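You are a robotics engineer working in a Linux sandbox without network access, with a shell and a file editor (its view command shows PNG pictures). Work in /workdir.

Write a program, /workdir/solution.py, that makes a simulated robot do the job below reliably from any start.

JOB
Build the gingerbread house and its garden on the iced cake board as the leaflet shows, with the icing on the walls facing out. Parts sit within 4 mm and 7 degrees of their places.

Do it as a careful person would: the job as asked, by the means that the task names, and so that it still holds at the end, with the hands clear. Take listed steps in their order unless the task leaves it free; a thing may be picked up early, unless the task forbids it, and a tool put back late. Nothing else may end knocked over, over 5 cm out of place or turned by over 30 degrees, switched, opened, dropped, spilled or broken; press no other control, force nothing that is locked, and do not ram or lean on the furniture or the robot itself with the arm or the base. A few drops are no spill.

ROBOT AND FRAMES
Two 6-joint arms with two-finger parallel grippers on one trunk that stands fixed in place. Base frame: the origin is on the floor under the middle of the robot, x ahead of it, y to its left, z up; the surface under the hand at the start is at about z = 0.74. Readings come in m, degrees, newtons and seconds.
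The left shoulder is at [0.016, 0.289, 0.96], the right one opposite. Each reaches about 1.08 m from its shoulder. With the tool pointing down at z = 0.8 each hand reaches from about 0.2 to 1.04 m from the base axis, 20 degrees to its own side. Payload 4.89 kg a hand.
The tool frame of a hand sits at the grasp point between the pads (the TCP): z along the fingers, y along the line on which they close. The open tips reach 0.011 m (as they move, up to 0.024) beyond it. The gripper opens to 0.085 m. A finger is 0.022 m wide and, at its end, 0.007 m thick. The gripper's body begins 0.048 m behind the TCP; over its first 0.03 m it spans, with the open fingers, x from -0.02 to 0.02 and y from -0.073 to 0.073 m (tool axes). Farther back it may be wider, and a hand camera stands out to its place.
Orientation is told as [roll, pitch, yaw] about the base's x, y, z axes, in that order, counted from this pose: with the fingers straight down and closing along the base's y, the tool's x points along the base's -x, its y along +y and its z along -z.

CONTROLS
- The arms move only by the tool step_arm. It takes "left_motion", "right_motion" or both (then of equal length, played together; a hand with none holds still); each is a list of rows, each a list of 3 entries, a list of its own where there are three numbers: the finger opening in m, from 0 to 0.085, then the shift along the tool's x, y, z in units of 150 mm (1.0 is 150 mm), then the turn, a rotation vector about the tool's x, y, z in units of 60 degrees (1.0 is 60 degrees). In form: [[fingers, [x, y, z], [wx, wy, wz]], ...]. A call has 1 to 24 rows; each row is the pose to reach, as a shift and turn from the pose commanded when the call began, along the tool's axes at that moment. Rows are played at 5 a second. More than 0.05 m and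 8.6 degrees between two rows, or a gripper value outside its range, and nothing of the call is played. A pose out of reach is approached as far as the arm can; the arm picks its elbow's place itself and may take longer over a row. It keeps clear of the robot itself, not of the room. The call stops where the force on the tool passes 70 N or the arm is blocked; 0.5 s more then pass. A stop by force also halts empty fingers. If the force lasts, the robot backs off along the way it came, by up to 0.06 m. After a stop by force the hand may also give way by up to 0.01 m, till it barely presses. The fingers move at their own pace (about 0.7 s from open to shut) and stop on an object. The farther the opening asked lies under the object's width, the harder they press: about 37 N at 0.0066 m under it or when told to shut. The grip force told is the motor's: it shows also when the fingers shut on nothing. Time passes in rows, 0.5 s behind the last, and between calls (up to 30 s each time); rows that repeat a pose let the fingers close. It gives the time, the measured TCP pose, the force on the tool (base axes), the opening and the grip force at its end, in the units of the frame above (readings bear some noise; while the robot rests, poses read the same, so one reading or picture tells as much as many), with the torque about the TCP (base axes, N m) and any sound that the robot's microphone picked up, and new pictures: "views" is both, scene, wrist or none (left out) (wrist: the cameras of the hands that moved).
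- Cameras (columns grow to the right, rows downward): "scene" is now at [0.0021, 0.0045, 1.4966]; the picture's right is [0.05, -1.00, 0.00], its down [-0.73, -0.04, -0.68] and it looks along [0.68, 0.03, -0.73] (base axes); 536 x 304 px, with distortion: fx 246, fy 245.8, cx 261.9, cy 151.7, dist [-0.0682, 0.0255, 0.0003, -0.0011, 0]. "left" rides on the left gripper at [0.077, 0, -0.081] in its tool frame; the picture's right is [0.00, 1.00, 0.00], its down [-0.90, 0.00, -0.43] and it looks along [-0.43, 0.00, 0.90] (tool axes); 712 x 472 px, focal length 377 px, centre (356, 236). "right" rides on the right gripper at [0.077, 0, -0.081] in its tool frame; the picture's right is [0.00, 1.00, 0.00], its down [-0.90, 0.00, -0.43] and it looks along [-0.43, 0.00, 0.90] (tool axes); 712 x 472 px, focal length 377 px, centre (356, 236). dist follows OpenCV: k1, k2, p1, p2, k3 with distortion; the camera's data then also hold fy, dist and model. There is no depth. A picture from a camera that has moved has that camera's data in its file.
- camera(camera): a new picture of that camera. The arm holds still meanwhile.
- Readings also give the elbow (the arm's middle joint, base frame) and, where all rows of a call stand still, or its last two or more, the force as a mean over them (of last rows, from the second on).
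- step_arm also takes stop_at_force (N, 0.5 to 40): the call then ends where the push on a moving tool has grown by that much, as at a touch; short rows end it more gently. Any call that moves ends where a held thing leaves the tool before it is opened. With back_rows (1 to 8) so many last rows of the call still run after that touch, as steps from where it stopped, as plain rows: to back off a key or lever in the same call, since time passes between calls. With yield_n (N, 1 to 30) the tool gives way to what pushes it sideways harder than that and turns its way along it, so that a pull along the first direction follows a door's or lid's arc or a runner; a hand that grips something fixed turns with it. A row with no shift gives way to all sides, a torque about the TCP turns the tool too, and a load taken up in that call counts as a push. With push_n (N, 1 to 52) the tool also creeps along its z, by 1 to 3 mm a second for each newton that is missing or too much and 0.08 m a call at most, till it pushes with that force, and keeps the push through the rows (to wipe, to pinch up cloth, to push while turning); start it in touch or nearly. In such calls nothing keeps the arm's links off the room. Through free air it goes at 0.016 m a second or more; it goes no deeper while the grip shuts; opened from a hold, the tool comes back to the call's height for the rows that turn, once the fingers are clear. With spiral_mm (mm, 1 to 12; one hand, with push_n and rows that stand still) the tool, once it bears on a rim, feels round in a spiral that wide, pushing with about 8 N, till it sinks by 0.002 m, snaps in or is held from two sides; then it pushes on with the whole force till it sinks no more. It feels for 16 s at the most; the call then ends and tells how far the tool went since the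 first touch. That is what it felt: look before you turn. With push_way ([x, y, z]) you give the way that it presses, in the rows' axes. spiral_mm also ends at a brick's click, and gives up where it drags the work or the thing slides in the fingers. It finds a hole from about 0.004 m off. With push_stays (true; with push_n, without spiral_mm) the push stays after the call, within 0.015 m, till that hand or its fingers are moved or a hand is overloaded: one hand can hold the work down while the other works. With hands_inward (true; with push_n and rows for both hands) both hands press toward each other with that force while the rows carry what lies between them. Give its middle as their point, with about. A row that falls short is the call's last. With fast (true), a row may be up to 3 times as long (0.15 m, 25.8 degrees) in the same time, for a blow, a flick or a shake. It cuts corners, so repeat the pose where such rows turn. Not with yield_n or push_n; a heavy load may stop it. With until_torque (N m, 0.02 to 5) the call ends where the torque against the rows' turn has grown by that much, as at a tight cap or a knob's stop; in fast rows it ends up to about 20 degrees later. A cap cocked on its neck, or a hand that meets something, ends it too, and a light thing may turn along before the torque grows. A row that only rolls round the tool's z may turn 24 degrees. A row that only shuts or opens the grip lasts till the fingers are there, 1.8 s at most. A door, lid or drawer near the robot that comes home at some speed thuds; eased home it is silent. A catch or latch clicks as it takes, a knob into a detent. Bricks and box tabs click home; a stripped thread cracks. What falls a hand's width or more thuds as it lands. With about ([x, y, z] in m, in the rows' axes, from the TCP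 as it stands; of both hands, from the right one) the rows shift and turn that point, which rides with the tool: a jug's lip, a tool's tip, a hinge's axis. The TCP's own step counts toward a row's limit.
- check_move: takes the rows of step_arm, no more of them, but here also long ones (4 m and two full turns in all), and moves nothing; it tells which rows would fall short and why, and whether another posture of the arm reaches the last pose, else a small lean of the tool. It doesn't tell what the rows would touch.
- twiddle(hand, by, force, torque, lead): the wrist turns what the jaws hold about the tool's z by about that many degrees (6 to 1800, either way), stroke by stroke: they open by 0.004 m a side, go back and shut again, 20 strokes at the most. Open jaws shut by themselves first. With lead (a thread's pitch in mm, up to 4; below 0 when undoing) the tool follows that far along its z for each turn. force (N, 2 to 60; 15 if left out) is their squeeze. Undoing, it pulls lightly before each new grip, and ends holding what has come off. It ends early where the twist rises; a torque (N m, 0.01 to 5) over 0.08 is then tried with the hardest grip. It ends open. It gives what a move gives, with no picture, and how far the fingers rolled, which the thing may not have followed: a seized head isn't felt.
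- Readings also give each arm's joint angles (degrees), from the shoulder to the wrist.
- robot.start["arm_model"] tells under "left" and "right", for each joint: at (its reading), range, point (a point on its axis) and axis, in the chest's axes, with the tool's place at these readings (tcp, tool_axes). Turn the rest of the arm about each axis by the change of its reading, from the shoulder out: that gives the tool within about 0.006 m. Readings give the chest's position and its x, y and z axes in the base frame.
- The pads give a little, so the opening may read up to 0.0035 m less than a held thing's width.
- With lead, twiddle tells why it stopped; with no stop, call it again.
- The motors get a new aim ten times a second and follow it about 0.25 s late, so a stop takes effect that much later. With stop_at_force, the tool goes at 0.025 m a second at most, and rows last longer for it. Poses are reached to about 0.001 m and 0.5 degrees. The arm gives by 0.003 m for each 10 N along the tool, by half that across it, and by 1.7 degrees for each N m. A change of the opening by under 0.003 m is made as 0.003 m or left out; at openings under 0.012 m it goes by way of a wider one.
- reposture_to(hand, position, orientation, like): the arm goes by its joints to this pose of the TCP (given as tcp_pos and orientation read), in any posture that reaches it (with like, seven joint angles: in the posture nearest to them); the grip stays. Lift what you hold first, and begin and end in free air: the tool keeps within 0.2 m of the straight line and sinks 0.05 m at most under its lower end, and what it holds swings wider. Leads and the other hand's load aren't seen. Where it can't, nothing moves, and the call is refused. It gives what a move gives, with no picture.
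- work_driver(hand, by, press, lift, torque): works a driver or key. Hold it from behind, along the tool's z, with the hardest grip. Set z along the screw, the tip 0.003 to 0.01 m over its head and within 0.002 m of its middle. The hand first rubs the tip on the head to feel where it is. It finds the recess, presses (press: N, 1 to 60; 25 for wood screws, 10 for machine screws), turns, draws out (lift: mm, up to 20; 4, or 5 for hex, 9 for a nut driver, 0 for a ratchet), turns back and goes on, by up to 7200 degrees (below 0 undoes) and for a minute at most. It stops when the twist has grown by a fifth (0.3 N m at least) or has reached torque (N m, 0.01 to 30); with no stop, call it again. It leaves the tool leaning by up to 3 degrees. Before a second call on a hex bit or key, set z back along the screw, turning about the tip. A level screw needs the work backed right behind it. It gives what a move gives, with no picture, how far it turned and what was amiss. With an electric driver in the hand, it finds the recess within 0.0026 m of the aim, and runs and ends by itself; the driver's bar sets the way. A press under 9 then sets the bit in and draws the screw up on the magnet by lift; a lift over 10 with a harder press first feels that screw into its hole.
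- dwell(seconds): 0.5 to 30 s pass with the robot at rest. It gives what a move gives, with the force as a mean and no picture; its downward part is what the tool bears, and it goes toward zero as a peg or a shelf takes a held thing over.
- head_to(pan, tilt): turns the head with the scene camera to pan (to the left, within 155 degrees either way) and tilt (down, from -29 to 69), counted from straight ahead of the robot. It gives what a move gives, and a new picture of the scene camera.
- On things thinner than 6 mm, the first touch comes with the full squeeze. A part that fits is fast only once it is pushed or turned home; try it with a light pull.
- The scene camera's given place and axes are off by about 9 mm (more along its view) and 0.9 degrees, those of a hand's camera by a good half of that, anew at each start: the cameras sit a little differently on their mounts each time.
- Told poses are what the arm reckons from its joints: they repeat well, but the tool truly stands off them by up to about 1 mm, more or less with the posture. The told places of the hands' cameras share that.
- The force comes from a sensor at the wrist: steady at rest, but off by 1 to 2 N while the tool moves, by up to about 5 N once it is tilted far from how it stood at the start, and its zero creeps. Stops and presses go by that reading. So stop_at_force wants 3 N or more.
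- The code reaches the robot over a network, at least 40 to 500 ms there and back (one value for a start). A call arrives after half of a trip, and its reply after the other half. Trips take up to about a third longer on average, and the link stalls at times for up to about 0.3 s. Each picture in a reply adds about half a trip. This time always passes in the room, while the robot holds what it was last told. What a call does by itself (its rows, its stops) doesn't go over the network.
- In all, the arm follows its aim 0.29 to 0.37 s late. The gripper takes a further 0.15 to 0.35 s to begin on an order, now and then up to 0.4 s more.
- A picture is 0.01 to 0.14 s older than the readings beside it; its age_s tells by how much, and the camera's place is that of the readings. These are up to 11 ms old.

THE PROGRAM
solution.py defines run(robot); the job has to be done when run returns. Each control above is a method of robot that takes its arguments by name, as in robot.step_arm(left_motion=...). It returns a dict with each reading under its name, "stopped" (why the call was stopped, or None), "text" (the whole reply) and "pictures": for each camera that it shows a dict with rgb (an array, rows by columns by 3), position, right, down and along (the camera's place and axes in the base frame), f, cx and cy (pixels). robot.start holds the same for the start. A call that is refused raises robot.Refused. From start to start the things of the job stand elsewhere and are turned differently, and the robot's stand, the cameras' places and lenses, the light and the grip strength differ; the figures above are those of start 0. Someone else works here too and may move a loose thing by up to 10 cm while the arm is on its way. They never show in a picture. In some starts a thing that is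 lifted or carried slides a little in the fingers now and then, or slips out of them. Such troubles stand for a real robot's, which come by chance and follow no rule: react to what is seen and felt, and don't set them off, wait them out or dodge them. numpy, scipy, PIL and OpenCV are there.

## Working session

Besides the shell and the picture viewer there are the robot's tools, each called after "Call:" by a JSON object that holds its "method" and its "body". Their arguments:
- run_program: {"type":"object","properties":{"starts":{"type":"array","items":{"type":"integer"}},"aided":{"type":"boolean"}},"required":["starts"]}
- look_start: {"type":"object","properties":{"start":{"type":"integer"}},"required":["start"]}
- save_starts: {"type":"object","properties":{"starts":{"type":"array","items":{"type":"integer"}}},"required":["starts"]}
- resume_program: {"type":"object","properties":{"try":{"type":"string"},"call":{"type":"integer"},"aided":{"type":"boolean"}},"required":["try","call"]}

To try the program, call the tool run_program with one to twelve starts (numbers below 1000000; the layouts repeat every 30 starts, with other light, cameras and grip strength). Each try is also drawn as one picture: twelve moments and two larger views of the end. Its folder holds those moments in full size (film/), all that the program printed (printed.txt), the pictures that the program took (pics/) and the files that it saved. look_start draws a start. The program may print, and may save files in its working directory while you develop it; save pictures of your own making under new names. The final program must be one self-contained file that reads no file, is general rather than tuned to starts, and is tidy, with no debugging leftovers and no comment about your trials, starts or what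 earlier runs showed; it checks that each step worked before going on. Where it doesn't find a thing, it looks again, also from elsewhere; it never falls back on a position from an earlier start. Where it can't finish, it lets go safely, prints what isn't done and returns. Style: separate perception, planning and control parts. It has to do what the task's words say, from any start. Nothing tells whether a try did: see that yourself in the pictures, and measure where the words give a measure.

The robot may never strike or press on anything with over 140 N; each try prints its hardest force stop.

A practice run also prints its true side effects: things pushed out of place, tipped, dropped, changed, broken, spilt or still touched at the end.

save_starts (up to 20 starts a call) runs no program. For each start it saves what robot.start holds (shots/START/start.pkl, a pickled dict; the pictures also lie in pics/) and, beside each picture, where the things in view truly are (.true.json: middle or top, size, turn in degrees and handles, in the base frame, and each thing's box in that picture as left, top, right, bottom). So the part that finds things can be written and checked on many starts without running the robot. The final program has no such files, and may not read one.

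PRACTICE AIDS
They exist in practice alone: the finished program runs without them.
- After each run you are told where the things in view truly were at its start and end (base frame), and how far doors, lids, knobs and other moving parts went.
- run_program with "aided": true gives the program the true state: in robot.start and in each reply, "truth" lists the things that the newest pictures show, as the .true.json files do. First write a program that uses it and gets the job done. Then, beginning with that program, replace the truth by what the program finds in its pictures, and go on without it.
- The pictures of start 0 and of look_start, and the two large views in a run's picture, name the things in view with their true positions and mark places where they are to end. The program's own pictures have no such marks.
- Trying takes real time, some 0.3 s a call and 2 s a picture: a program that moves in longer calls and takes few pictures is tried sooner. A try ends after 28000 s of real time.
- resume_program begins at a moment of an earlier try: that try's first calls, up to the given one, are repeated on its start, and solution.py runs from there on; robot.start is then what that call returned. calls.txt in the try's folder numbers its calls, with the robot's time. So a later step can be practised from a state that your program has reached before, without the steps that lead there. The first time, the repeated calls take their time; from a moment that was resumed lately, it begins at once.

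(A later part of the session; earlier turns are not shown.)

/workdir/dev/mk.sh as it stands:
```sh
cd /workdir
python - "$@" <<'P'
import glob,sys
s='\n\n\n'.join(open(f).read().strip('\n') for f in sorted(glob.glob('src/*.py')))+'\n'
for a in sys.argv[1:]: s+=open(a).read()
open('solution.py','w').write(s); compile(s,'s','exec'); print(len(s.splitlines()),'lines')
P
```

```bash
cd /workdir; cat src/38_world* src/40_planning*
```

```text
class World:
    """What is known of the table: the board, the parts yet to use and those built in."""

    def __init__(self):
        self.kinds = make_kinds()
        self.places = make_places(self.kinds)
        self.board = Body(board_shape(), None)
        self.stock, self.holders, self.built = [], [], {}

    @property
    def table_z(self):
        return self.board.pose[2, 3] - BOARD_HEIGHT * MM

    def site(self):
        return [self.board, *self.built.values()]

    def site_freedom(self, millimetres, degrees):
        """How the board may slide on the table."""
        return Freedom((millimetres, millimetres, 0.05), (0.01, 0.01, degrees),
                       (self.board.pose, self.site()))

    def scene(self):
        return [*self.site(), *self.holders, *self.stock]

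    def spares(self, kind):
        return [part for part in self.stock if part.kind is kind]

    def slots(self, kind):
        return [holder.pose for holder in self.holders if holder.shape is kind.holder]

    def supports(self, place):
        return [self.built[support] for support in place.supports]

    def carries(self, place):
        return any(place in other.supports for other in self.built)

    def vacant(self):
        return [place for place in self.places if place not in self.built]

    def lacking(self, kind):
        """How many parts of a kind have yet to be found."""
        return sum(place.kind is kind for place in self.vacant()) - len(self.spares(kind))

    def seat(self, place):
        """Where a part has to go, given how the parts that carry it really stand."""
        planned = self.board.pose @ place.pose
        if not place.supports or not all(support in self.built for support in place.supports):
            return planned
        cloud, joints, moved = apply(planned, place.kind.shape.cloud), [], []
        for support in place.supports:
            actual = self.built[support].pose
            ideal = nearest_turn(support.kind, self.board.pose @ support.pose, actual)
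            near = cKDTree(apply(ideal, support.kind.shape.cloud)).query(cloud)[0] < 4 * MM
            joints.append(cloud[near].mean(0) + 10 * MM * np.array([X, Y, -X, -Y]))
            moved.append(apply(actual @ inverse(ideal), joints[-1]))
        joints, moved = np.vstack(joints), np.vstack(moved)
        a, b = joints - joints.mean(0), moved - moved.mean(0)
        twist = np.degrees(np.arctan2(np.cross(a, b)[:, 2].sum(), np.sum(a * b)))
        return pose(moved.mean(0)) @ turn(Z, twist) @ pose(-joints.mean(0)) @ planned

    def misfit(self, place, part):
        """How far (mm, degrees) a part is from its place on the board."""
        ideal = nearest_turn(part.kind, self.board.pose @ place.pose, part.pose)
        middle = pose(part.shape.middle)
        distance, angle = gap(ideal @ middle, part.pose @ middle)
        return distance / MM, angle

    def fits(self, place, part):
        distance, angle = self.misfit(place, part)
        return distance < TOLERANCE[0] and angle < TOLERANCE[1]

    def build_in(self, place, part):
        self.stock.remove(part)
        self.built[place] = part

    def take_out(self, place):
        self.stock.append(self.built.pop(place))

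    def accept(self, place):
        """Counts a part that already sits in a place as built in. True if the place is filled."""
        for part in self.spares(place.kind):
            if self.fits(place, part):
                self.build_in(place, part)
        return place in self.built


def nearest_turn(kind, target, actual):
    """Of the poses that are as good as the target for this kind, the nearest to the actual one."""
    if kind.round:
        return pose(target[:3, 3], swing(actual[:3, 2], target[:3, 2]) @ actual[:3, :3])
    return min((target @ turn(Z, angle) for angle in kind.turns), key=lambda t: gap(t, actual)[1])


def board_candidate(views, shape, centre, reach, height):
    """Where the lawn seems to lie, but for a half turn; None if it doesn't show."""
    if not views:
        return None
    carving = Carving(views, centre, reach, 6 * MM)
    found = carving.candidates([Body(shape, pose(Z * height))], range(0, 180, 3), 1)
    return found[0][1] @ pose(Z * height) if found and found[0][0] > 0.3 else None


def board_guesses(views, board):
    """Both ways round, where the views show the board near its known pose."""
    found = board_candidate(views, board.shape, board.pose[:2, 3], 0.3, board.pose[2, 3])
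    return [(board.pose if found is None else found) @ turn(Z, angle) for angle in (0, 180)]


def fit_cameras(seen, bodies, scene, freedoms, reaches, millimetres):
    """Fits bodies to the views that each arm has seen, and with them how its camera sits."""
    views = sum(seen.values(), [])
    mounts = [Freedom(millimetres, millimetres / 8, (arm.mount.pose, [arm.mount]),
                      *((view.pose, [view]) for view in own)) for arm, own in seen.items()]
    postures = [own_freedom(view, 0.4, 0.06) for view in views]
    fit(views, bodies, scene, freedoms + mounts + postures, reaches)


def keep_best(attempt, starts, things, least):
    """Leaves things as the best attempt put them; if none scored the least, as they were."""
    def restore(frames):
        for thing, frame in zip(things, frames):
            thing.pose = frame

    results = [(least, [thing.pose for thing in things])]
    for start in starts:
        restore(results[0][1])
        results.append((attempt(start), [thing.pose for thing in things]))
    score, frames = max(results, key=lambda result: result[0])
    restore(frames)
    return score > least


def between_pads(hold, grip):
    """A part's pose in the tool frame, once the pads have squared it up and centred it."""
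    pad = shift(z=tip_reach(grip.width) - 10)
    error = inverse(pad) @ hold @ grip.frame @ pad
    error = pose(error[:3, 3] * (1, 0, 1), spin(turn_vector(error[:3, :3]) * Y))
    return pad @ error @ inverse(grip.frame @ pad)


def hold_freedom(tool, width, part, scale):
    """How a held part can slide and turn between the pads."""
    pad, roll = tool @ shift(z=tip_reach(width) - 10), 4 if width > 16.5 else 0.5
    return Freedom(scale * np.array([3, 0.6, 3]), scale * np.array([0.8, 3, roll]), (pad, [part]))


def find_in_hand(views, arm, scene):
    """Fits a held part, which may have slid in the fingers; gives how well it then matches."""
    part, known = arm.load, arm.load.pose

    def fitted(slide, pitch, scale, reaches, bonus=0.0):
        part.pose, freedom = known, hold_freedom(arm.pose, arm.width, part, scale)
        freedom.advance(np.array([0, 0, slide * MM, 0, np.radians(pitch), 0]) / freedom.spread)
        fit(views, [part], scene, [freedom], reaches)
        return agreement(views, [part], scene) * coverage(views, part, scene) + bonus, part.pose

    results = [fitted(0, 0, 0.25, (4, 2), bonus=0.06)]
    for slide, pitch in ((0, 0), (5, 0), (-5, 0), (10, 0), (3, 9), (3, -9), (8, 18), (8, -18)):
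        results.append(fitted(slide, pitch, 1, (10, 6, 4, 2)))
        if max(score for score, _ in results) > 0.65:
            break
    score, part.pose = max(results, key=lambda result: result[0])
    return score
# ======================================================================================
# Planning
# ======================================================================================

ROLL_LIMIT = 166        # degrees that the wrist may roll either way
AMPLE = 40              # clearances are counted in millimetres, and only up to this
HEADROOM = 125          # over the table, where it isn't known what stands on it
TRUNK_RADIUS = 100      # the robot's own trunk and neck
HOVER = 12              # a carried part first stops so far short of meeting anything


class Kinematics:
    """The reach and the bulk of one arm, elbow up."""

    def __init__(self, model, chest):
        points = apply(chest, np.array(model["point"]))
        axes = np.array(model["axis"]) @ chest[:3, :3].T
        wrist = points[5] + axes[5] * ((points[6] - points[5]) @ axes[5])
        self.base = points[0]
        joints = np.array([points[1], points[3], points[4], wrist]) - self.base
        self.offsets = joints @ axes[1]
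        in_plane = joints - np.outer(self.offsets, axes[1])
        self.upper, self.fore, self.wrist = np.linalg.norm(np.diff(in_plane, axis=0), axis=1)
        self.hand = np.linalg.norm(apply(chest, np.array(model["tcp"])) - wrist)

    def posture(self, position, direction):
        """The wrist's middle, the normal of the arm's plane, and the wrist's forward axis."""
        wrist = position - self.hand * direction - self.base
        aside = np.arcsin(np.clip(self.offsets[3] / np.hypot(*wrist[:2]), -1, 1))
        normal = bearing(np.degrees(np.arctan2(wrist[1], wrist[0]) - aside) + 90)
        return wrist, normal, unit(np.cross(direction, normal))

    def roll(self, frame):
        forward = self.posture(frame[:3, 3], frame[:3, 2])[2]
        return np.degrees(np.arctan2(-forward @ frame[:3, 1], -forward @ frame[:3, 0]))

    def tool(self, position, direction, roll):
        """The tool's pose for a place, a direction of the fingers and a roll of the wrist."""
        forward = self.posture(position, direction)[2]
        axes = np.array([-forward, np.cross(forward, direction), direction]).T
        return pose(position, axes) @ turn(Z, -roll)

    def forearm_end(self, frame):
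        wrist, normal, forward = self.posture(frame[:3, 3], frame[:3, 2])
        return wrist - self.wrist * forward - self.offsets[3] * normal, normal

    def slack(self, frame):
        """How many millimetres farther the arm could stretch with its elbow still bent."""
        return (self.upper + self.fore - np.linalg.norm(self.forearm_end(frame)[0])) / MM - 6

    def reaches(self, frame):
        end, normal = self.forearm_end(frame)
        return (self.slack(frame) > 0 and np.linalg.norm(end) > 0.16
                and abs(frame[:3, 2] @ normal) < 0.93 and abs(self.roll(frame)) < ROLL_LIMIT + 6)

    def spheres(self, frame):
        """Centres and radii of spheres that fill the arm."""
        end, normal = self.forearm_end(frame)
        span = np.linalg.norm(end)
        along = (span ** 2 + self.upper ** 2 - self.fore ** 2) / (2 * span)
        out = np.sqrt(max(0, self.upper ** 2 - along ** 2))
        elbow = along * unit(end) + out * np.cross(unit(end), normal)
        inner, outer, _, last = np.outer(self.offsets, normal)
        wrist = frame[:3, 3] - self.hand * frame[:3, 2] - self.base
        links = [(inner, elbow + inner, 0.075, 6), (elbow + outer, end + outer, 0.055, 9),
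                 (end + outer, end + last, 0.06, 4), (end + last, wrist, 0.06, 3),
                 (wrist, wrist + 0.07 * frame[:3, 2], 0.05, 3)]
        centres = np.vstack([np.linspace(a, b, count) for a, b, _, count in links]) + self.base
        return centres, np.concatenate([[radius] * count for *_, radius, count in links])


def box_distance(points, opening):
    """The distance (mm) of each point, given in the tool frame, from the hand."""
    low, high = hand_boxes(opening)
    x, y, z = np.ascontiguousarray(points.T / MM, np.float32)
    squares = sum((values - np.clip(values, low[:, k, None], high[:, k, None])) ** 2
                  for k, values in enumerate((x, np.abs(y), z)))
    return np.sqrt(squares.min(0))


@dataclass
class Stance:
    """An arm at a pose, as something to keep clear of."""
    kinematics: Kinematics
    frame: np.ndarray
    opening: float

    def spheres(self):
        centres, radii = self.kinematics.spheres(self.frame)
        hand = apply(self.frame, hand_shape(self.opening).cloud)
        return np.vstack([centres, hand]), np.r_[radii, np.zeros(len(hand))]


class Room:
    """The free space for one arm: over the table, round the things on it, and not behind them."""

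    def __init__(self, world, kinematics, stances=(), without=(), extra=()):
        self.kinematics, self.table_z = kinematics, world.table_z
        bodies = [body for body in [*world.scene(), *extra] if body not in without]
        points = np.vstack([body.cloud() for body in bodies])
        self.points = points[points[:, 2] > world.table_z + TRAY_HEIGHT * MM]
        self.tree = cKDTree(self.points)
        spheres = [stance.spheres() for stance in stances] + [(np.zeros((1, 3)), [0])]
        self.centres, self.radii = (np.concatenate(column) for column in zip(*spheres))
        outline = np.vstack([body.cloud()[::7] for body in [world.board, *world.holders]])
        self.lanes = np.arange(-1, 1, 0.02)
        sideways = np.maximum(0, np.abs(self.lanes[:, None] - outline[:, 1]) - 0.08)
        self.back = np.max(outline[:, 0] - np.minimum(sideways, 0.04), axis=1) + 0.055
        self.back += np.maximum(0, np.abs(self.lanes - world.board.pose[1, 3]) - 0.33) * 2

    def before_back(self, points):
        """How far (m) points are from the leaflet's space, which leans back behind the kit."""
        height = points[:, 2] - self.table_z
        ahead = np.interp(points[:, 1], self.lanes, self.back) + 0.3 * height - points[:, 0]
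        return np.maximum(ahead, height - 0.3)

    def clearance(self, frame, opening, load=None, headroom=TRAY_HEIGHT):
        """The least room (mm) round an arm at a pose; load is a cloud in the tool frame."""
        floor = self.table_z + headroom * MM
        local = apply(inverse(frame), self.points)
        local = local[(local[:, 2] < 0.065) & (np.abs(local[:, 1]) < 0.115)
                      & (np.abs(local[:, 0] - 0.02) < 0.12)]
        centres, radii = self.kinematics.spheres(frame)
        corners = apply(frame, hand_shape(opening).corners)
        to_other = cdist(centres, self.centres) - self.radii
        beside = box_distance(apply(inverse(frame), self.centres), opening) * MM - self.radii
        gaps = [box_distance(local, opening) * MM, corners[:, 2] - floor,
                self.before_back(corners) + 0.01, self.before_back(centres) - radii + 0.01,
                self.tree.query(centres, distance_upper_bound=0.13)[0] - radii - 0.01,
                (centres[:, 2] - radii)[3:] - floor - 0.01,
                (np.hypot(*centres.T[:2]) - radii)[9:] - TRUNK_RADIUS * MM,
                to_other.min(1) - radii - 0.02, beside - 0.02]
        if load is not None:
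            load = apply(frame, load)
            to_other = cdist(load[::6], self.centres) - self.radii
            gaps += [self.tree.query(load, distance_upper_bound=AMPLE * MM)[0],
                     load[:, 2] - floor, self.before_back(load) + 0.01, to_other - 0.01]
        return min(np.min(values, initial=AMPLE * MM) for values in gaps) / MM


def sweep(kinematics, start, end, step):
    """Poses along a straight line; the wrist rolls the way that stays within its limits."""
    rolls = kinematics.roll(start), kinematics.roll(end)

    def at(share):
        place, direction = (start[:3, k] + share * (end[:3, k] - start[:3, k]) for k in (3, 2))
        return kinematics.tool(place, unit(direction), rolls[0] + share * (rolls[1] - rolls[0]))

    count = 1
    while True:
        frames = [at(k / count) for k in range(count + 1)]
        distance, angle = np.max([gap(a, b) for a, b in zip(frames, frames[1:])], axis=0)
        excess = max(distance / MM, angle / 0.17) / step
        if excess <= 1 or count > 80:
            return frames[1:]
        count = min(int(count * excess), 80) + 1


def route(room, start, goal, openings, load, headroom):
    """The corners of the lowest free way up from start, across and down to goal; or None."""
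    kinematics = room.kinematics
    ends = [(frame[:2, 3], min(3, 0.7 * room.clearance(frame, opening, load) - 1))
            for frame, opening in zip((start, goal), openings)]

    def free(a, b):
        frames = sweep(kinematics, a, b, 22)
        opening = openings[1] if b is goal else max(openings)
        floor = TRAY_HEIGHT if a is start else headroom
        for frame in frames[1::2] + frames[::2]:
            wanted = min(18, *(least + 250 * np.linalg.norm(frame[:2, 3] - place)
                               for place, least in ends))
            if (not kinematics.reaches(frame)
                    or room.clearance(frame, opening, load, floor) < wanted):
                return False
        return True

    def above(frame, height):
        frame = pose(Z * max(0, height - frame[2, 3])) @ frame
        inward = unit((kinematics.base - frame[:3, 3]) * (1, 1, 0))
        return pose(inward * 1.3 * MM * max(0, 4 - kinematics.slack(frame))) @ frame

    lowest = min(start[2, 3], goal[2, 3])
    highest = max(start[2, 3], goal[2, 3], room.table_z + headroom * MM + 0.2)
    for inward in (0, 0.1, 0.2):
        for height in np.arange(lowest, highest + 0.13, 0.025):
            up, over = above(start, height), above(goal, height)
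            across = sweep(kinematics, up, over, 22)
            middle = [pose(-inward * X) @ across[len(across) // 2]] * (inward > 0)
            corners = [start, up, *middle, over, goal]
            legs = [(a, b) for a, b in zip(corners, corners[1:]) if np.any(a != b)]
            if all(free(a, b) for a, b in legs):
                return [b for _, b in legs]
    return None


def load_cloud(shape, hold):
    """A held shape as a thin cloud in the tool frame."""
    return apply(hold, np.vstack([shape.corners, shape.cloud[thinned(shape.cloud, 7 * MM)]]))


def stand_off(part_shape, grip):
    """How far (mm) a hand backs off from a grip for its tips to be well clear of the part."""
    points = apply(inverse(grip.frame), part_shape.cloud) / MM
    return tip_reach(grip.width) - points[np.abs(points[:, 0]) < 25, 2].min() + 18


def wide(grip):
    """The opening with which the fingers come to a grip and leave it."""
    return min(FULLY_OPEN, grip.width + 14)


@dataclass
class Plan:
    arm: object
    part: Part
    origin: np.ndarray  # the part's pose before it is picked up
    grip: Grip
    place: Place
    turn: float         # which of the equal poses at the place the part is to take
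    cost: float
    watched: bool = False


def pose_cost(room, frames, opening):
    """What speaks against an arm's taking these poses; infinite if it can't."""
    kinematics = room.kinematics
    if not all(kinematics.reaches(f) and abs(kinematics.roll(f)) < ROLL_LIMIT for f in frames):
        return np.inf
    clearance = min(room.clearance(frame, opening) for frame in frames)
    slack = min(kinematics.slack(frame) for frame in frames)
    if clearance < 0.5 or slack < 6:
        return np.inf
    return 8 / clearance + 25 / slack + (kinematics.roll(frames[0]) / 150) ** 4


def choose_plan(world, arms, place, failures):
    """The arm, part and grip that suit both the picking up and the putting in; or None."""
    best, seat, kind = None, world.seat(place), place.kind
    for arm, part in itertools.product(arms, world.spares(kind)):
        room, roll = Room(world, arm.kinematics, without=[part]), arm.kinematics.roll
        detour = (6 * np.linalg.norm((part.middle() - arm.kinematics.base) * (0.3, 1, 0))
                  + 6 * np.linalg.norm(part.middle() - seat[:3, 3]))
        for grip in sorted(kind.grips, key=lambda grip: grip.cost):
            fixed = detour + grip.cost + 4 * failures.count((arm, grip))
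            bound = (best.cost if best else np.inf) - fixed
            if bound <= 0:
                continue
            back, pick = shift(z=-stand_off(kind.shape, grip)), part.pose @ grip.frame
            picking = pose_cost(room, [pick, pick @ back, shift(z=40) @ pick], wide(grip))
            for angle in kind.turns if picking < bound else ():
                put, hover = (seat @ shift(z=height) @ turn(Z, angle) @ grip.frame
                              for height in (0, kind.entry + HOVER))
                cost = picking + abs(roll(pick) - roll(put)) / 200
                if cost < bound:
                    cost += pose_cost(room, [put, put @ back, hover], wide(grip))
                if cost < bound:
                    best, bound = Plan(arm, part, part.pose, grip, place, angle, cost + fixed), cost
    return best


def looking_at(target, azimuth, elevation, distance):
    """The pose of a hand camera that looks along a bearing and down at a target."""
    cosine, sine, _ = bearing(elevation)
    along, right = cosine * bearing(azimuth) - sine * Z, bearing(azimuth + 90)
    return pose(target - distance * along, np.array([right, np.cross(along, right), along]).T)


def insight(camera, part, scene, freedom):
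    """What a camera's view of a part would tell about the unknowns of a freedom."""
    outline = Outline(camera, part, [*scene, part])
    rows = freedom.columns(outline, *outline.gradients())
    return (rows.T * outline.weight) @ rows / 16


def doubt(part, freedom, information):
    """The mean square (mm) by which a part's corners would then still be in doubt."""
    arms = apply(inverse(freedom.groups[0][0]), part.corners())
    rows = np.vstack([np.hstack([np.tile(axis, (len(arms), 1)), np.cross(arms, axis)])
                      for axis in (X, Y, Z)]) * freedom.spread / MM
    return np.sum(rows.T * np.linalg.solve(np.eye(6) + information, rows.T)) / len(arms)


def viewpoints(room, arm, scene, plan, part_poses):
    """Tool poses, the best first, from which an arm can watch the other one put a part in."""
    stages = []
    for frame in part_poses:
        part, tool = Body(plan.part.kind.shape, frame), frame @ plan.grip.frame
        hand = Body(hand_shape(round(plan.grip.width)), tool)
        freedom = hold_freedom(tool, plan.grip.width, part, 1)
        camera = Camera(plan.arm.lens, tool @ plan.arm.mount.pose, [hand])
        stages.append((part, hand, freedom, 0.3 * insight(camera, part, scene, freedom)))
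    target = np.mean([part.middle() for part, *_ in stages], axis=0)

    def worth(frame):
        if not (room.kinematics.reaches(frame) and room.clearance(frame, FULLY_OPEN) > 20):
            return 0
        eye, own_hand = frame @ arm.mount.pose, Body(hand_shape(FULLY_OPEN), frame)
        left = sum(doubt(part, freedom, known
                         + insight(Camera(arm.lens, eye, [hand, own_hand]), part, scene, freedom))
                   for part, hand, freedom, known in stages)
        aim, way = unit(target - eye[:3, 3]) @ eye[:3, 2], gap(frame, arm.pose)[0]
        return max(0, aim) ** 4 / np.sqrt(left) / (1 + 0.6 * way + 0.1 * (way > 0))

    options = [(worth(arm.pose), arm.pose)]
    for azimuth, elevation in itertools.product(range(-140, 141, 20), (22, 34, 48)):
        for distance in (0.22, 0.26, 0.31, 0.38):
            eye = looking_at(target, azimuth, elevation, distance)
            frame = eye @ inverse(arm.mount.pose)
            if arm.outward * (eye[1, 3] - target[1]) > -0.2:
                options.append((worth(frame), frame))
                if options[-1][0]:
                    break
    return [frame for score, frame in sorted(options, key=lambda option: -option[0]) if score]
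```

```bash
cd /workdir; cat src/50_control*
```

```text
# ======================================================================================
# Control
# ======================================================================================

class Trouble(Exception):
    """A step didn't work out."""


def steps(start, goal, speed):
    """The rows of a straight move at so many millimetres a second."""
    distance, angle = gap(start, goal)
    count = int(max(5 * distance / MM / speed, angle / 3)) + 1
    twist = turn_vector(start[:3, :3].T @ goal[:3, :3])
    return [pose(start[:3, 3] + share * (goal - start)[:3, 3], start[:3, :3] @ spin(share * twist))
            for share in np.arange(1, count + 1) / count]


class Arm:
    """One arm with its gripper and camera."""

    def __init__(self, robot, side):
        start = robot.start
        self.robot, self.side = robot, side
        self.outward = 1 if side == "left" else -1
        chest = pose(start["chest position"], np.array(start["chest axes"]).T)
        self.kinematics = Kinematics(start["arm_model"][side], chest)
        self.offset = np.eye(4)     # from the told pose to the one that the camera bears out
        self.load = self.hold = None    # the part in the fingers, and its pose in the tool frame
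        self.read(start)
        self.opening = min(FULLY_OPEN, round(self.width))
        self.lens = self.picture or robot.camera(camera=side)["pictures"][side]
        self.mount = Body(None, inverse(self.pose) @ camera_pose(self.lens))
        self.neutral = neutral_colour(self.lens)

    def read(self, reply):
        angles = Rotation.from_euler("xyz", reply[self.side + "_orientation"], degrees=True)
        self.told = pose(reply[self.side + "_tcp_pos"], angles.as_matrix() * (-1, 1, -1))
        self.width = reply[self.side + "_opening"] / MM
        self.squeeze = reply[self.side + "_gripper_force"]
        self.picture = (reply.get("pictures") or {}).get(self.side)
        if self.load:
            self.load.pose = self.pose @ self.hold

    @property
    def pose(self):
        return self.told @ self.offset

    def stance(self):
        return Stance(self.kinematics, self.pose, round(self.width))

    def hand(self):
        return Body(hand_shape(round(self.width)), self.pose)

    def send(self, origin, frames, **options):
        """Plays one call's worth of poses; gives why it was stopped, if it was."""
        moves = [inverse(origin) @ frame for frame in frames]
        rows = [[self.opening * MM, (move[:3, 3] / 0.15).tolist(),
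                 (np.degrees(turn_vector(move[:3, :3])) / 60).tolist()] for move in moves]
        try:
            reply = self.robot.step_arm(**{self.side + "_motion": rows}, **options)
        except self.robot.Refused as refusal:
            raise Trouble(f"a move of the {self.side} arm was refused ({refusal})") from refusal
        self.read(reply)
        return reply["stopped"] or ""

    def play(self, frames, guard=None, look=False):
        """Moves through poses, one a row. True unless a touch of guard newtons ended it."""
        frames = list(frames) + list(frames[-1:]) * (2 if look else 1)
        origin, options = self.pose, {"stop_at_force": guard} if guard else {}
        while frames:
            batch, frames = frames[:21], frames[21:]
            if look and not frames:
                options["views"] = "wrist"
            stopped = self.send(origin, batch, **options)
            slipped = "left the tool" in stopped
            if slipped and self.load:
                raise Trouble(f"the {self.forget_load().kind.name} slipped out of the fingers")
            if slipped or stopped and guard:
                self.picture = None
                return False
            distance, angle = gap(self.pose, batch[-1])
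            if stopped or distance > 8 * MM or angle > 3:
                raise Trouble(f"the {self.side} arm didn't get through ({stopped})")
            origin = batch[-1]
        return True

    def follow(self, corners, opening=None, look=False):
        """Travels through free air."""
        self.opening = opening or self.opening
        frames = []
        for a, b in zip([self.pose, *corners], corners):
            frames += frames[-1:] + sweep(self.kinematics, a, b, 36 if self.load else 47)
        if not self.play(frames or [self.pose], look=look):
            raise Trouble(f"the {self.side} arm was stopped on its way")

    def glide(self, goal, speed, guard=None, look=False):
        """A short straight move at so many millimetres a second."""
        return self.play(steps(self.pose, goal, speed), guard, look)

    def settle(self, goal, speed, guard):
        """Glides to a pose and takes up what the arm falls short of it."""
        for _ in range(3):
            if not self.glide(goal, speed, guard):
                return False
            distance, angle = gap(self.pose, goal)
            if distance < 0.5 * MM and angle < 0.4:
                break
        return True

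    def lift(self, way, height):
        """Draws a load so many millimetres along a direction, gently at first."""
        rises = 1.5, 4, 8, *range(13, height + 6, 7)
        self.play([shift(*way * rise) @ self.pose for rise in rises])

    def lower(self, near, home, look=False):
        """Sets a load down: slowly to a pose near its seat, then creeping on till it touches."""
        self.play(steps(self.pose, near, 12) + steps(near, home, 5), 3.5, look)

    def fingers(self, opening):
        self.opening = opening
        return self.play([self.pose])

    def pinch(self, grip):
        """Shuts just enough, as the parts are brittle. True if the part is then held.

        The fingers close from near by, which is gentler. So light a squeeze differs from
        one closing to the next, so they open and close again till it is firm enough.
        """
        ask = grip.width - min(0.9, 0.1 * grip.width)
        for attempt in range(8):
            self.fingers(ask + 7.3 + 0.37 * attempt)
            if self.fingers(ask) and self.squeeze > grip.force * (1 - 0.07 * attempt):
                return abs(self.width - grip.width) < 2.5
            if self.width < ask - 0.15 and self.squeeze < 0.4:
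                break
        return False

    def take(self, part, grip):
        """Comes in along the fingers and grips a part."""
        start, goal = self.pose, part.pose @ grip.frame
        if not (self.glide(goal @ shift(z=-4), 25, 5) and self.settle(goal, 15, 5)
                and self.pinch(grip)):
            self.fingers(wide(grip))
            self.glide(start, 40)
            raise Trouble(f"the fingers got no hold of the {part.kind.name}")
        self.load, self.hold = part, between_pads(inverse(self.pose) @ part.pose, grip)
        if part.kind.give:
            part.shape = part.kind.shape.squashed(self.hold[1, :3], part.kind.give)

    def forget_load(self):
        part, self.load = self.load, None
        part.shape = part.kind.shape
        return part

    def let_go(self, grip, look=False):
        """Opens and backs off along the fingers."""
        part = self.forget_load()
        self.fingers(wide(grip) - 4)
        self.glide(self.pose @ shift(z=-stand_off(part.shape, grip)), 50, look=look)


class Crew:
    """Both arms, kept clear of each other and of the things on the table."""

    def __init__(self, robot, world):
        self.robot, self.world = robot, world
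        self.arms = [Arm(robot, "left"), Arm(robot, "right")]

    def other(self, arm):
        return self.arms[arm is self.arms[0]]

    def room(self, arm, stances=(), extra=()):
        stances = [self.other(arm).stance(), *stances]
        return Room(self.world, arm.kinematics, stances, [arm.load], extra)

    def try_travel(self, arm, goals, opening=None, look=False, headroom=TRAY_HEIGHT):
        """Takes an arm to the first of the goals to which there is a free way."""
        room = self.room(arm)
        load = load_cloud(arm.load.shape, arm.hold) if arm.load else None
        openings = round(arm.width), round(opening or arm.width)
        for goal in goals:
            if arm.kinematics.reaches(goal) and room.clearance(goal, openings[1], load) > 0:
                corners = route(room, arm.pose, goal, openings, load, headroom)
                if corners is not None:
                    arm.offset = np.eye(4)
                    arm.follow(corners, opening, look)
                    return True
        return False

    def travel(self, arm, goal, opening=None, look=False):
        """Takes an arm to a goal; if need be, the other one makes way."""
        if not self.try_travel(arm, [goal], opening, look):
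            self.park(self.other(arm))
            if not self.try_travel(arm, [goal], opening, look):
                raise Trouble(f"the {arm.side} arm has no free way")

    def park(self, arm):
        """Takes an arm up and to its own side, clear of the board."""
        goals, roll = [], np.clip(arm.kinematics.roll(arm.pose), -90, 90)
        for back, out, up in itertools.product((0.12, 0.2), (0.4, 0.3), (0.26, 0.33)):
            place = self.world.board.pose[:3, 3] + (-back, arm.outward * out, up)
            goals.append(arm.kinematics.tool(np.maximum(place, (0.42, -1, 0)), -Z, roll))
        return self.try_travel(arm, goals, headroom=HEADROOM)

    def park_both(self):
        for arm in [arm for arm in self.arms if not self.park(arm)]:
            self.park(arm)

    def view(self, arm):
        picture = arm.picture or self.robot.camera(camera=arm.side)["pictures"][arm.side]
        arm.picture = None
        return View(picture, arm.pose @ arm.mount.pose, arm.neutral, [a.hand() for a in self.arms])

    def look_around(self, arm, target, distance, angles):
        """Views of a point from about these (azimuth, elevation), as far as they can be had.

        The azimuths are those of the left arm; the right one mirrors them.
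        """
        views, room = [], self.room(arm)
        for azimuth, elevation in angles:
            eyes = [looking_at(target, azimuth * arm.outward * share, elevation + steeper, reach)
                    for share, steeper, reach in itertools.product(
                        (1, 0.7, 0.4), (0, -12, 12, -24), (distance, distance + 0.05))]
            goals = [eye @ inverse(arm.mount.pose) for eye in eyes]
            goals = [goal for goal in goals
                     if room.clearance(goal, FULLY_OPEN, headroom=HEADROOM) > 12]
            try:
                if self.try_travel(arm, goals, FULLY_OPEN, True, HEADROOM):
                    views.append(self.view(arm))
            except Trouble as trouble:
                print(f"One view less: {trouble}.")
        return views

    def head_views(self):
        """Views from the head: first as the robot stands, then others with the arms aside."""
        picture = self.robot.start["pictures"]["scene"]
        for pan, tilt in ((0, 48), (0, 55), (30, 50), (-30, 50), (0, 65), (0, 48)):
            yield View(picture, camera_pose(picture), neutral_colour(picture),
                       [arm.hand() for arm in self.arms])
            for arm in self.arms:
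                aside = np.array([0.5, 0.45 * arm.outward, TABLE_Z + 0.35])
                arm.follow([arm.kinematics.tool(aside, -Z, 0)])
            picture = self.robot.head_to(pan=pan, tilt=tilt)["pictures"]["scene"]
```

```bash
cd /workdir; cat src/60_job*; cat dev/debug.py
```

```text
# ======================================================================================
# The job
# ======================================================================================

class BoardMoved(Trouble):
    """The board doesn't show where it should."""


class Surveyor:
    """Takes the cameras to where they are needed, and keeps the world up to date."""

    ROUND_BOARD = (25, 46), (-35, 75), (-60, 42), (-115, 50)
    ROUND_TRAY = (-65, 55), (-15, 72), (10, 48), (55, 55)
    BESIDE_BOARD = (0, 0.33, 0), (-0.1, 0.38, 20), (0.08, 0.28, -20), (-0.15, 0.1, 10)

    def __init__(self, world, crew):
        self.world, self.crew = world, crew

    def survey(self):
        """Calibrates the hands' cameras, and finds the board and the parts."""
        world, seen = self.world, self.find_board()
        for ahead, out, twist in self.BESIDE_BOARD:
            carvings = self.look_beside_board(ahead, out, twist)
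            for arm, carving in zip(self.crew.arms, carvings):
                seen[arm] = seen[arm][:len(self.ROUND_BOARD)] + carving.views
            self.take_stock(carvings)
            if not any(world.lacking(kind) for kind in world.kinds.values()):
                break
        freedoms = [level_freedom(part.middle(), [part], (2, 2, 0.5), 2) for part in world.stock]
        freedoms.append(own_freedom(world.board, (1, 1, 0.3), (0.02, 0.02, 0.3)))
        fit_cameras(seen, [world.board, *world.stock], world.scene(), freedoms, (3, 2), 1.5)

    def find_board(self):
        """Finds the board roughly from the head, then exactly; gives each hand's views of it."""
        board = self.world.board
        for view, distance in zip(self.crew.head_views(), itertools.cycle((0.3, 0.36))):
            board.pose = board_candidate([view], board.shape, (0.65, 0), 0.6,
                                         TABLE_Z + BOARD_HEIGHT * MM)
            seen = {}
            if board.pose is not None and all(self.calibrate(arm, seen, distance)
                                              for arm in self.crew.arms):
                return seen
        raise Trouble("the cake board can't be made out")

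    def calibrate(self, arm, seen, distance):
        """Looks at the board from several sides to learn its place and the camera's."""
        board = self.world.board
        self.crew.park(self.crew.other(arm))
        views = self.crew.look_around(arm, board.pose[:3, 3], distance, self.ROUND_BOARD)
        starts, spread = [board.pose], ((1, 1, 0.3), (0.01, 0.01, 0.3))
        if not seen:
            starts, spread = board_guesses(views, board), ((15, 15, 0.6), (0.01, 0.01, 4))

        def attempt(start):
            board.pose = start
            for reaches in ((24, 24, 14, 8), (14, 8, 4), (8, 4, 2)):
                freedoms = [own_freedom(board, *spread)]
                fit_cameras({arm: views}, [board], [board], freedoms, reaches, 6)
            return agreement(views, [board], [board])

        seen[arm] = views
        return len(views) > 2 and keep_best(attempt, starts, [board, arm.mount, *views], 0.72)

    def follow_board(self, arm):
        """Finds the board again, with all that stands on it."""
        world, site = self.world, self.world.site()
        self.crew.park_both()
        views = self.crew.look_around(arm, world.board.pose[:3, 3], 0.38, self.ROUND_BOARD)

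        def attempt(start):
            motion = start @ inverse(world.board.pose)
            for body in site:
                body.pose = motion @ body.pose
            for reaches in ((24, 14, 8), (8, 4, 2)):
                fit(views, site, world.scene(), [world.site_freedom(15, 4)], reaches)
            return agreement(views, site, world.scene())

        starts = [world.board.pose, *board_guesses(views, world.board)]
        if not keep_best(attempt, starts, site, 0.6):
            raise Trouble("the cake board can't be made out")

    def look_over(self, arm, spot, twist):
        centre = np.array([*spot[:2], self.world.table_z + 0.03])
        angles = [(azimuth + twist, elevation) for azimuth, elevation in self.ROUND_TRAY]
        return Carving(self.crew.look_around(arm, centre, 0.36, angles), centre, 0.26)

    def look_beside_board(self, ahead, out, twist):
        self.crew.park_both()
        middle = self.world.board.pose[:2, 3]
        return [self.look_over(arm, middle + (ahead, arm.outward * out), twist)
                for arm in self.crew.arms]

    def take_stock(self, carvings, hints=()):
        """Adds to the stock the lacking parts that the carvings show; hints are likely parts."""
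        world, carvings = self.world, [carving for carving in carvings if carving.views]
        for rack in RACKS:
            slots = [(world.kinds[name], x, y) for name, x, y in rack]
            if not world.slots(slots[0][0]):
                parts, holders = find_rack(carvings, slots, world.table_z)
                world.stock += distinct(parts, world.stock)
                world.holders += holders
        for kind in world.kinds.values():
            if world.lacking(kind) > 0:
                likely = world.slots(kind) + [hint.pose for hint in hints if hint.kind is kind]
                world.stock += find_parts(carvings, kind, world.lacking(kind), world.scene(),
                                          world.table_z, likely)

    def look_for(self, kind, poses, twist):
        """Searches for a lacking part: round these poses, then all about the board."""
        hints, carvings = [Part(kind.shape, frame, kind) for frame in poses], []
        for spot in [hint.middle() for hint in hints]:
            if self.world.lacking(kind) > 0 and not (carvings and carvings[0].covers(spot, 0.12)):
                self.crew.park_both()
                carvings = [self.look_over(self.crew.arms[int(spot[1] < 0)], spot, twist)]
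                self.take_stock(carvings, hints)
        for ahead, out, own_twist in self.BESIDE_BOARD:
            if self.world.lacking(kind) > 0:
                self.take_stock(self.look_beside_board(ahead, out, own_twist + twist), hints)

    def pin_down(self, arm, part):
        """Looks at a part from close by; gives by how many millimetres it was off."""
        view, scene, before = self.crew.view(arm), self.world.scene(), part.corners()
        freedom = level_freedom(part.middle(), [part], (2, 2, 0.4), (0.5, 0.5, 2))
        fit([view], [part], scene, [freedom], (8, 4, 3, 2))
        if agreement([view], [part], scene) * coverage([view], part, scene) < 0.3:
            raise Trouble(f"the {part.kind.name} isn't where it was")
        return np.linalg.norm(part.corners() - before, axis=1).max() / MM

    def measure(self, arms, loose=(), play=0.5):
        """Looks with these hands and brings the site, the hands and their loads up to date."""
        world, seen = self.world, {arm: self.crew.view(arm) for arm in arms}
        views, scene, site = list(seen.values()), world.scene(), world.site()
        carriers = [arm for arm in arms if arm.load]
        freedoms = [world.site_freedom(1, 0.4)]
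        freedoms += [Freedom(0.7, 0.12, (view.pose, [view] + [arm.load] * (arm in carriers)))
                     for arm, view in seen.items()]
        fit(views, site, scene, freedoms, (6, 3))
        if agreement(views, site, scene) < 0.5:
            raise BoardMoved("the cake board isn't where it was")
        for arm in carriers:
            if find_in_hand(views, arm, scene) < 0.2:
                raise Trouble(f"the {arm.load.kind.name} doesn't sit in the fingers as it should")
            freedoms.append(hold_freedom(arm.pose, arm.width, arm.load, 0.25))
        freedoms += [level_freedom(part.middle(), [part], play, 1.5 * play) for part in loose]
        fit(views, site + [arm.load for arm in carriers], scene, freedoms,
            (6, 3, 2) if play > 1 else (3, 2))
        for arm, view in seen.items():
            arm.offset = inverse(arm.told) @ view.pose @ inverse(arm.mount.pose)
            if arm.load:
                arm.hold = inverse(arm.pose) @ arm.load.pose
        return views

    def inspect(self):
        """Looks the work over from all round, and takes back what doesn't sit in its place."""
        world, views = self.world, []
        for arm in self.crew.arms:
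            self.crew.park_both()
            views += self.crew.look_around(arm, world.board.pose[:3, 3] + 0.05 * Z, 0.31,
                                           self.ROUND_BOARD)
        freedoms = [world.site_freedom(1, 0.4), *(own_freedom(view, 0.7, 0.12) for view in views)]
        fit(views, world.site(), world.scene(), freedoms, (6, 3))
        if agreement(views, world.site(), world.scene()) < 0.5:
            self.follow_board(self.crew.arms[0])
            return
        freedoms += [level_freedom(part.middle(), [part], 1, 1.5) for part in world.built.values()]
        fit(views, world.site(), world.scene(), freedoms, (4, 2))
        for place in [place for place in world.built if not world.carries(place)]:
            if coverage(views, world.built[place], world.scene()) < 0.5:
                del world.built[place]
            elif not world.fits(place, world.built[place]):
                world.take_out(place)


class Builder:
    """Puts the parts in their places, one after the other."""

    def __init__(self, robot):
        self.world = World()
        self.crew = Crew(robot, self.world)
        self.surveyor = Surveyor(self.world, self.crew)

    def post_watcher(self, plan):
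        """Brings the other hand to where its camera will see the part go in."""
        arm, watcher, kind = plan.arm, self.crew.other(plan.arm), plan.part.kind
        seat = self.world.seat(plan.place) @ turn(Z, plan.turn)
        ghost = Body(kind.shape, seat @ shift(z=kind.entry + HOVER))
        put, hover = seat @ plan.grip.frame, ghost.pose @ plan.grip.frame
        away = put @ shift(z=-stand_off(kind.shape, plan.grip))
        stances = [Stance(arm.kinematics, frame, wide(plan.grip))
                   for frame in (put, away, shift(z=30) @ hover)]
        goals = viewpoints(self.crew.room(watcher, stances, [ghost]), watcher, self.world.scene(),
                           plan, [ghost.pose, seat])
        return self.crew.try_travel(watcher, goals[:4], FULLY_OPEN)

    def fetch(self, plan):
        """Lines the hand up over the part, grips it and lifts it."""
        arm, part, grip = plan.arm, plan.part, plan.grip
        over = grip.frame @ shift(z=-stand_off(part.shape, grip))
        self.crew.travel(arm, part.pose @ over, wide(grip))
        plan.watched = self.post_watcher(plan)
        if not plan.watched:
            self.crew.park(self.crew.other(arm))
        for _ in range(4):
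            if self.surveyor.pin_down(arm, part) < 2:
                break
            arm.glide(part.pose @ over, 25, 5, look=True)
        plan.origin = part.pose
        arm.take(part, grip)
        seated = self.world.misfit(plan.place, part)[0] < 20
        way, height = (part.pose[:3, 2], part.kind.entry + HOVER) if seated else (Z, 40)
        arm.lift(way, height)

    def carry(self, plan):
        """Takes the part to over its place, following the board if that has been moved."""
        arm, watcher = plan.arm, self.crew.other(plan.arm)
        hover = turn(Z, plan.turn) @ shift(z=plan.part.kind.entry + HOVER)
        for _ in range(3):
            try:
                if plan.watched:
                    self.surveyor.measure([watcher])
                goal = self.world.seat(plan.place) @ hover @ inverse(arm.hold)
                self.crew.travel(arm, goal, look=True)
                plan.watched = plan.watched or self.post_watcher(plan)
                self.surveyor.measure(self.crew.arms, self.world.supports(plan.place))
                return
            except BoardMoved:
                self.surveyor.follow_board(watcher)
                plan.watched = self.post_watcher(plan)
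        raise Trouble("the cake board doesn't stay in view")

    def put_in(self, plan):
        """Lines the part up and lowers it till it sits; if it catches, tries a little aside."""
        arm, part, kind = plan.arm, plan.part, plan.part.kind

        def measure():
            self.surveyor.measure(self.crew.arms, self.world.supports(plan.place))

        def seat():
            return nearest_turn(kind, self.world.seat(plan.place), part.pose)

        def tool(height, aside=(0, 0)):
            return seat() @ shift(*aside, height) @ inverse(arm.hold)

        def short_of_seat():
            corners = kind.shape.corners * (not kind.round)
            return (apply(inverse(seat()) @ part.pose, corners) - corners)[:, 2].max() / MM

        for attempt, aside in enumerate(((0, 0), (0, 0), (1, 0), (-1, 0), (0, 1), (0, -1))):
            if gap(arm.pose, tool(kind.entry + HOVER))[1] > 3:
                arm.glide(tool(kind.entry + HOVER), 25, 4, look=True)
                measure()
            if arm.settle(tool(kind.entry + 3, aside), 20, 4):
                arm.lower(tool(2, aside), tool(-0.3, aside), look=True)
            measure()
            if short_of_seat() < 2.2 + 0.3 * attempt:
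                return
            arm.glide(tool(kind.entry + 6), 20, look=True)
            measure()
        raise Trouble(f"the {kind.name} doesn't go into its place")

    def release(self, plan):
        """Lets go of the part and sees that it stays in its place."""
        world, part = self.world, plan.part
        plan.arm.let_go(plan.grip, look=True)
        world.build_in(plan.place, part)
        views = self.surveyor.measure(self.crew.arms, [part], play=2)
        if not world.fits(plan.place, part) or coverage(views, part, world.scene()) < 0.5:
            world.take_out(plan.place)
            raise Trouble(f"the {part.kind.name} doesn't seem to sit in its place")

    def put_back(self, plan):
        """Sets a held part down where it came from or, if there is no way, where it is."""
        arm, home = plan.arm, plan.origin @ inverse(plan.arm.hold)
        self.crew.park(self.crew.other(arm))
        if self.crew.try_travel(arm, [shift(z=height) @ home for height in (40, 80)]):
            arm.settle(shift(z=25) @ home, 20, 4)
        else:
            home = pose(Z * (self.world.table_z - arm.load.corners()[:, 2].min())) @ arm.pose
        arm.lower(shift(z=2) @ home, home)
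        arm.let_go(plan.grip)

    def recover(self, plan, twist):
        """Frees the hand, and finds out where the part is now."""
        if plan.arm.load:
            self.put_back(plan)
        if plan.part in self.world.stock:
            self.crew.park_both()
            self.world.stock.remove(plan.part)
            poses = [plan.part.pose, plan.origin, self.world.seat(plan.place)]
            self.surveyor.look_for(plan.part.kind, poses, twist)

    def fill(self, place):
        """Gets a part into a place, starting afresh if a step goes wrong."""
        world, plan, failures = self.world, None, []
        for twist in (10, 0, -15, 15, -8, 5):
            try:
                if plan:
                    self.recover(plan, twist)
                elif not world.spares(place.kind):
                    self.surveyor.look_for(place.kind, [world.seat(place)], twist)
                if world.accept(place):
                    return
                plan = choose_plan(world, self.crew.arms, place, failures)
                if not plan:
                    return
                failures.append((plan.arm, plan.grip))
                for step in (self.fetch, self.carry, self.put_in, self.release):
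                    step(plan)
                return
            except Trouble as trouble:
                print(f"Trouble: {trouble}.")
        if plan and plan.arm.load:
            self.put_back(plan)

    def build(self):
        """Works through the leaflet, then sees to what an inspection finds amiss."""
        self.surveyor.survey()
        for _ in range(2):
            for place in self.world.vacant():
                if all(support in self.world.built for support in place.supports):
                    self.fill(place)
            self.surveyor.inspect()
            if not self.world.vacant():
                break

    def stand_clear(self):
        for arm in self.crew.arms:
            if arm.load:
                down = pose(Z * (self.world.table_z - arm.load.corners()[:, 2].min())) @ arm.pose
                arm.forget_load()
                arm.lower(down, down)
                arm.fingers(min(FULLY_OPEN, round(arm.width) + 10))
        self.crew.park_both()

    def report(self):
        world = self.world
        for place in world.places:
            if place not in world.built:
                print(f"Not done: the place of a {place.kind.name} isn't filled.")
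            elif not world.fits(place, world.built[place]):
                distance, angle = world.misfit(place, world.built[place])
                print(f"Not done: a {place.kind.name} is {distance:.1f} mm and {angle:.0f}° off.")
        print(f"{len(world.built)} of {len(world.places)} parts are built in.")


def run(robot):
    builder = Builder(robot)
    for stage in (builder.build, builder.stand_clear):
        try:
            stage()
        except Trouble as trouble:
            print(f"Giving up: {trouble}.")
    builder.report()


# ---- practice-only logging ----
import pickle as _pk, time as _tm
np.set_printoptions(precision=1, suppress=True, linewidth=200)
def _six(T): return np.r_[T[:3, 3] * 1000, np.degrees(turn_vector(T[:3, :3]))]
class _Rec:
    def __init__(s, r):
        s.r = r; s.start = r.start; s.Refused = r.Refused; s.n = 0; s.t = 0
        s.f = None; s.log = []; s.put('start', {}, r.start)
    def put(s, name, kw, o):
        s.log.append((s.n, name, {k: (v[-1], len(v)) if k.endswith('motion') else v for k, v in kw.items()}, {**{k: v for k, v in o.items() if k not in ('text',)}, 'pictures': {c: {k: v for k, v in p.items() if k != 'rgb'} for c, p in (o.get('pictures') or {}).items()}}))
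    def __getattr__(s, name):
        def call(**kw):
            o = getattr(s.r, name)(**kw); s.n += 1; s.t = o.get('time_s', s.t); s.put(name, kw, o)
            for c, p in (o.get('pictures') or {}).items(): p['tag'] = f'{s.n:03d}_{c}'
            if o.get('stopped') or o.get('heard'): _log('   !', (o.get('stopped') or '')[:90], o.get('heard'), o.get('left_force'), o.get('right_force'))
            return o
        return call
_R = None; _SN = []
def _log(*a): print(f'[{_R.n} {_R.t:.0f}s c{_tm.process_time():.0f}]', *a, flush=True)
def _after(cls, name, f):
    old = getattr(cls, name)
    def new(s, *a, **k):
        r = old(s, *a, **k); f(s, r, *a, **k); return r
    setattr(cls, name, new)
def _snap(b, label, views):
    w = b.world; b = _B.crew
    ent = (label, [(v.tag, v.pose, v.neutral, [(next(o for o in range(86) if hand_boxes(o)[0][0, 1] * MM >= h.shape.solids[0].vertices[:, 1].min() - 1e-6), h.pose) for h in v.hands]) for v in views], w.board.pose,
           [(p.kind.name, p.pose, 'built') for p in w.built.values()] + [(p.kind.name, p.pose, 'held' if any(a.load is p for a in b.arms) else 'stock') for p in w.stock],
           [(next(k.name for k in w.kinds.values() if k.holder is h.shape), h.pose) for h in w.holders])
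    _SN.append(ent)
def _v(s, r, picture, frame, neutral, *a, **k): s.tag = picture.get('tag'); s.neutral = neutral
_after(View, '__init__', _v)
def _cal(b, r, arm, seen, d): _log('calib', arm.side, _six(inverse(pose([.077, 0, -.081], np.array([[0, 1, 0], [-.9026, 0, -.4305], [-.4305, 0, .9026]]).T)) @ arm.mount.pose), 'board', _six(b.world.board.pose), round(agreement(seen[arm], [b.world.board], [b.world.board]), 2)); _snap(b, 'calib', seen[arm])
_after(Surveyor, 'calibrate', _cal)
def _se(b, r, cs, *a, **k):
    for c in cs:
        views = c.views; centre = c.grid.mean((0, 1))[:2]
        sc = b.world.scene(); _log('search', len(views), ' '.join(f'{p.kind.name[:6]}:{merit(views, p, sc):.2f}' for p in b.world.stock if np.abs(p.middle()[:2] - centre).max() < .26)); _snap(b, 'search', views)
_after(Surveyor, 'take_stock', _se)
def _su(b, r):
    for p in b.world.stock: print('   ', p.kind.name, p.middle() * 1000, _six(p.pose)[3:])
_after(Surveyor, 'survey', _su)
_cp = choose_plan
def choose_plan(world, arms, place, parts, *a, **k):
    global _PL
    p = _PL = _cp(world, arms, place, parts, *a, **k)
    if p: _log('PLAN', world.places.index(place), place.kind.name, p.arm.side, 'lean', round(np.degrees(np.arccos(np.clip(-p.grip.frame[2, 2], -1, 1)))), 'at', p.grip.frame[:3, 3] * 1000, 'rolls', round(p.arm.kinematics.roll(p.part.pose @ p.grip.frame)), round(p.arm.kinematics.roll(world.seat(place) @ turn(Z, p.turn) @ p.grip.frame)), 'cost', round(p.cost, 1))
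    return p
_after(Arm, 'fingers', lambda s, r, o: o < s.width + .5 and o < 33 and s.squeeze + (o < 13) > .9 and _log('   fingers', round(o, 2), round(s.width, 1), s.squeeze))
def _vw(b, r, arm): b.lastview = r
_after(Crew, 'view', _vw)
_pi = Arm.pinch
def _pinch(s, grip):
    if _PL and not _B.crew.other(s).load:
        sc = _B.world.scene(); v = [_B.crew.lastview]; _snap(_B, 'pick ' + _PL.part.kind.name, v)
        _log('   pick agr', round(agreement(v, [_PL.part], sc), 2), 'cov', round(coverage(v, _PL.part, sc), 2), 'err', _six(inverse(_PL.part.pose @ grip.frame) @ s.pose))
    return _pi(s, grip)
Arm.pinch = _pinch
def _me(b, views, arms, *a, **k):
    w = b.world; sc = w.scene(); p = _PL.part if _PL else None; _snap(b, 'measure ' + (p.kind.name if p else ''), views)
    if p not in sc or len(arms) < 2: return
    _log('   rel', _six(inverse(nearest_turn(p.kind, w.seat(_PL.place), p.pose)) @ p.pose), 'slid', _six(_PL.arm.hold @ _PL.grip.frame) if _PL.arm.load else np.array(w.misfit(_PL.place, p)),
         'agr', *[f'{agreement([v], [p], sc):.2f}' for v in views], 'cov', f'{coverage(views, p, sc):.2f}', 'board', *[f'{agreement([v], [w.board], sc):.2f}' for v in views], 'off', *[f'{np.linalg.norm(a.offset[:3, 3]) * 1000:.1f}' for a in arms])
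_after(Surveyor, 'measure', _me)
_LV = []
def _la(b, r, *a): _LV.append(r); del _LV[:-2]
_after(Crew, 'look_around', _la)
def _in(b, r):
    w = b.world; v = sum(_LV, []); _snap(b, 'inspect', v); sc = w.scene()
    _log('inspect', len(v), ' '.join('%s:%.1f/%.1f/%.2f' % (p.kind.name[:6], *w.misfit(pl, p), coverage(v, p, sc)) for pl, p in w.built.items()))
_after(Surveyor, 'inspect', _in)
_after(Surveyor, 'follow_board', lambda b, r, arm: (_snap(b, 'follow', _LV[-1]), print('Followed board', _six(b.world.board.pose))))
def _bi(b, r, *a):
    global _B; _B = b
_after(Builder, '__init__', _bi)
_run = run; _PL = None
def run(robot):
    global _R
    _R = _Rec(robot)
    try: _run(_R)
    except BaseException:
        if (type(robot).__name__ == 'Mock'): raise
        import traceback; print(traceback.format_exc()); _NOTES.append(traceback.format_exc()[-300:])
    _log('END built', len(_B.world.built))
    if not (type(robot).__name__ == 'Mock'):
        import zlib, base64
        z = base64.b85encode(zlib.compress(_pk.dumps((_R.log, _SN)), 9)).decode()
        for i in range(0, len(z), 4000): _print('@@' + z[i:i + 4000])
        _print((' ' * 500 + '\n') * 8 + '\n'.join(_NOTES[-14:]), flush=True)
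_NOTES = []; _print = print
def print(*a, **k):
    s = ' '.join(map(str, a)); _print(s, **k)
    if s[:1] not in '[ ' or 'END' in s or 'crash' in s: _NOTES.append(s[:150])
    if s.startswith('Trouble') and type(_R.r).__name__ != 'Mock':
        for c in ('left', 'right', 'scene'): _R.camera(camera=c)
```

```bash
cd /workdir; sh dev/mk.sh dev/debug.py; cp -r src old/src_028
```

```text
2156 lines
```

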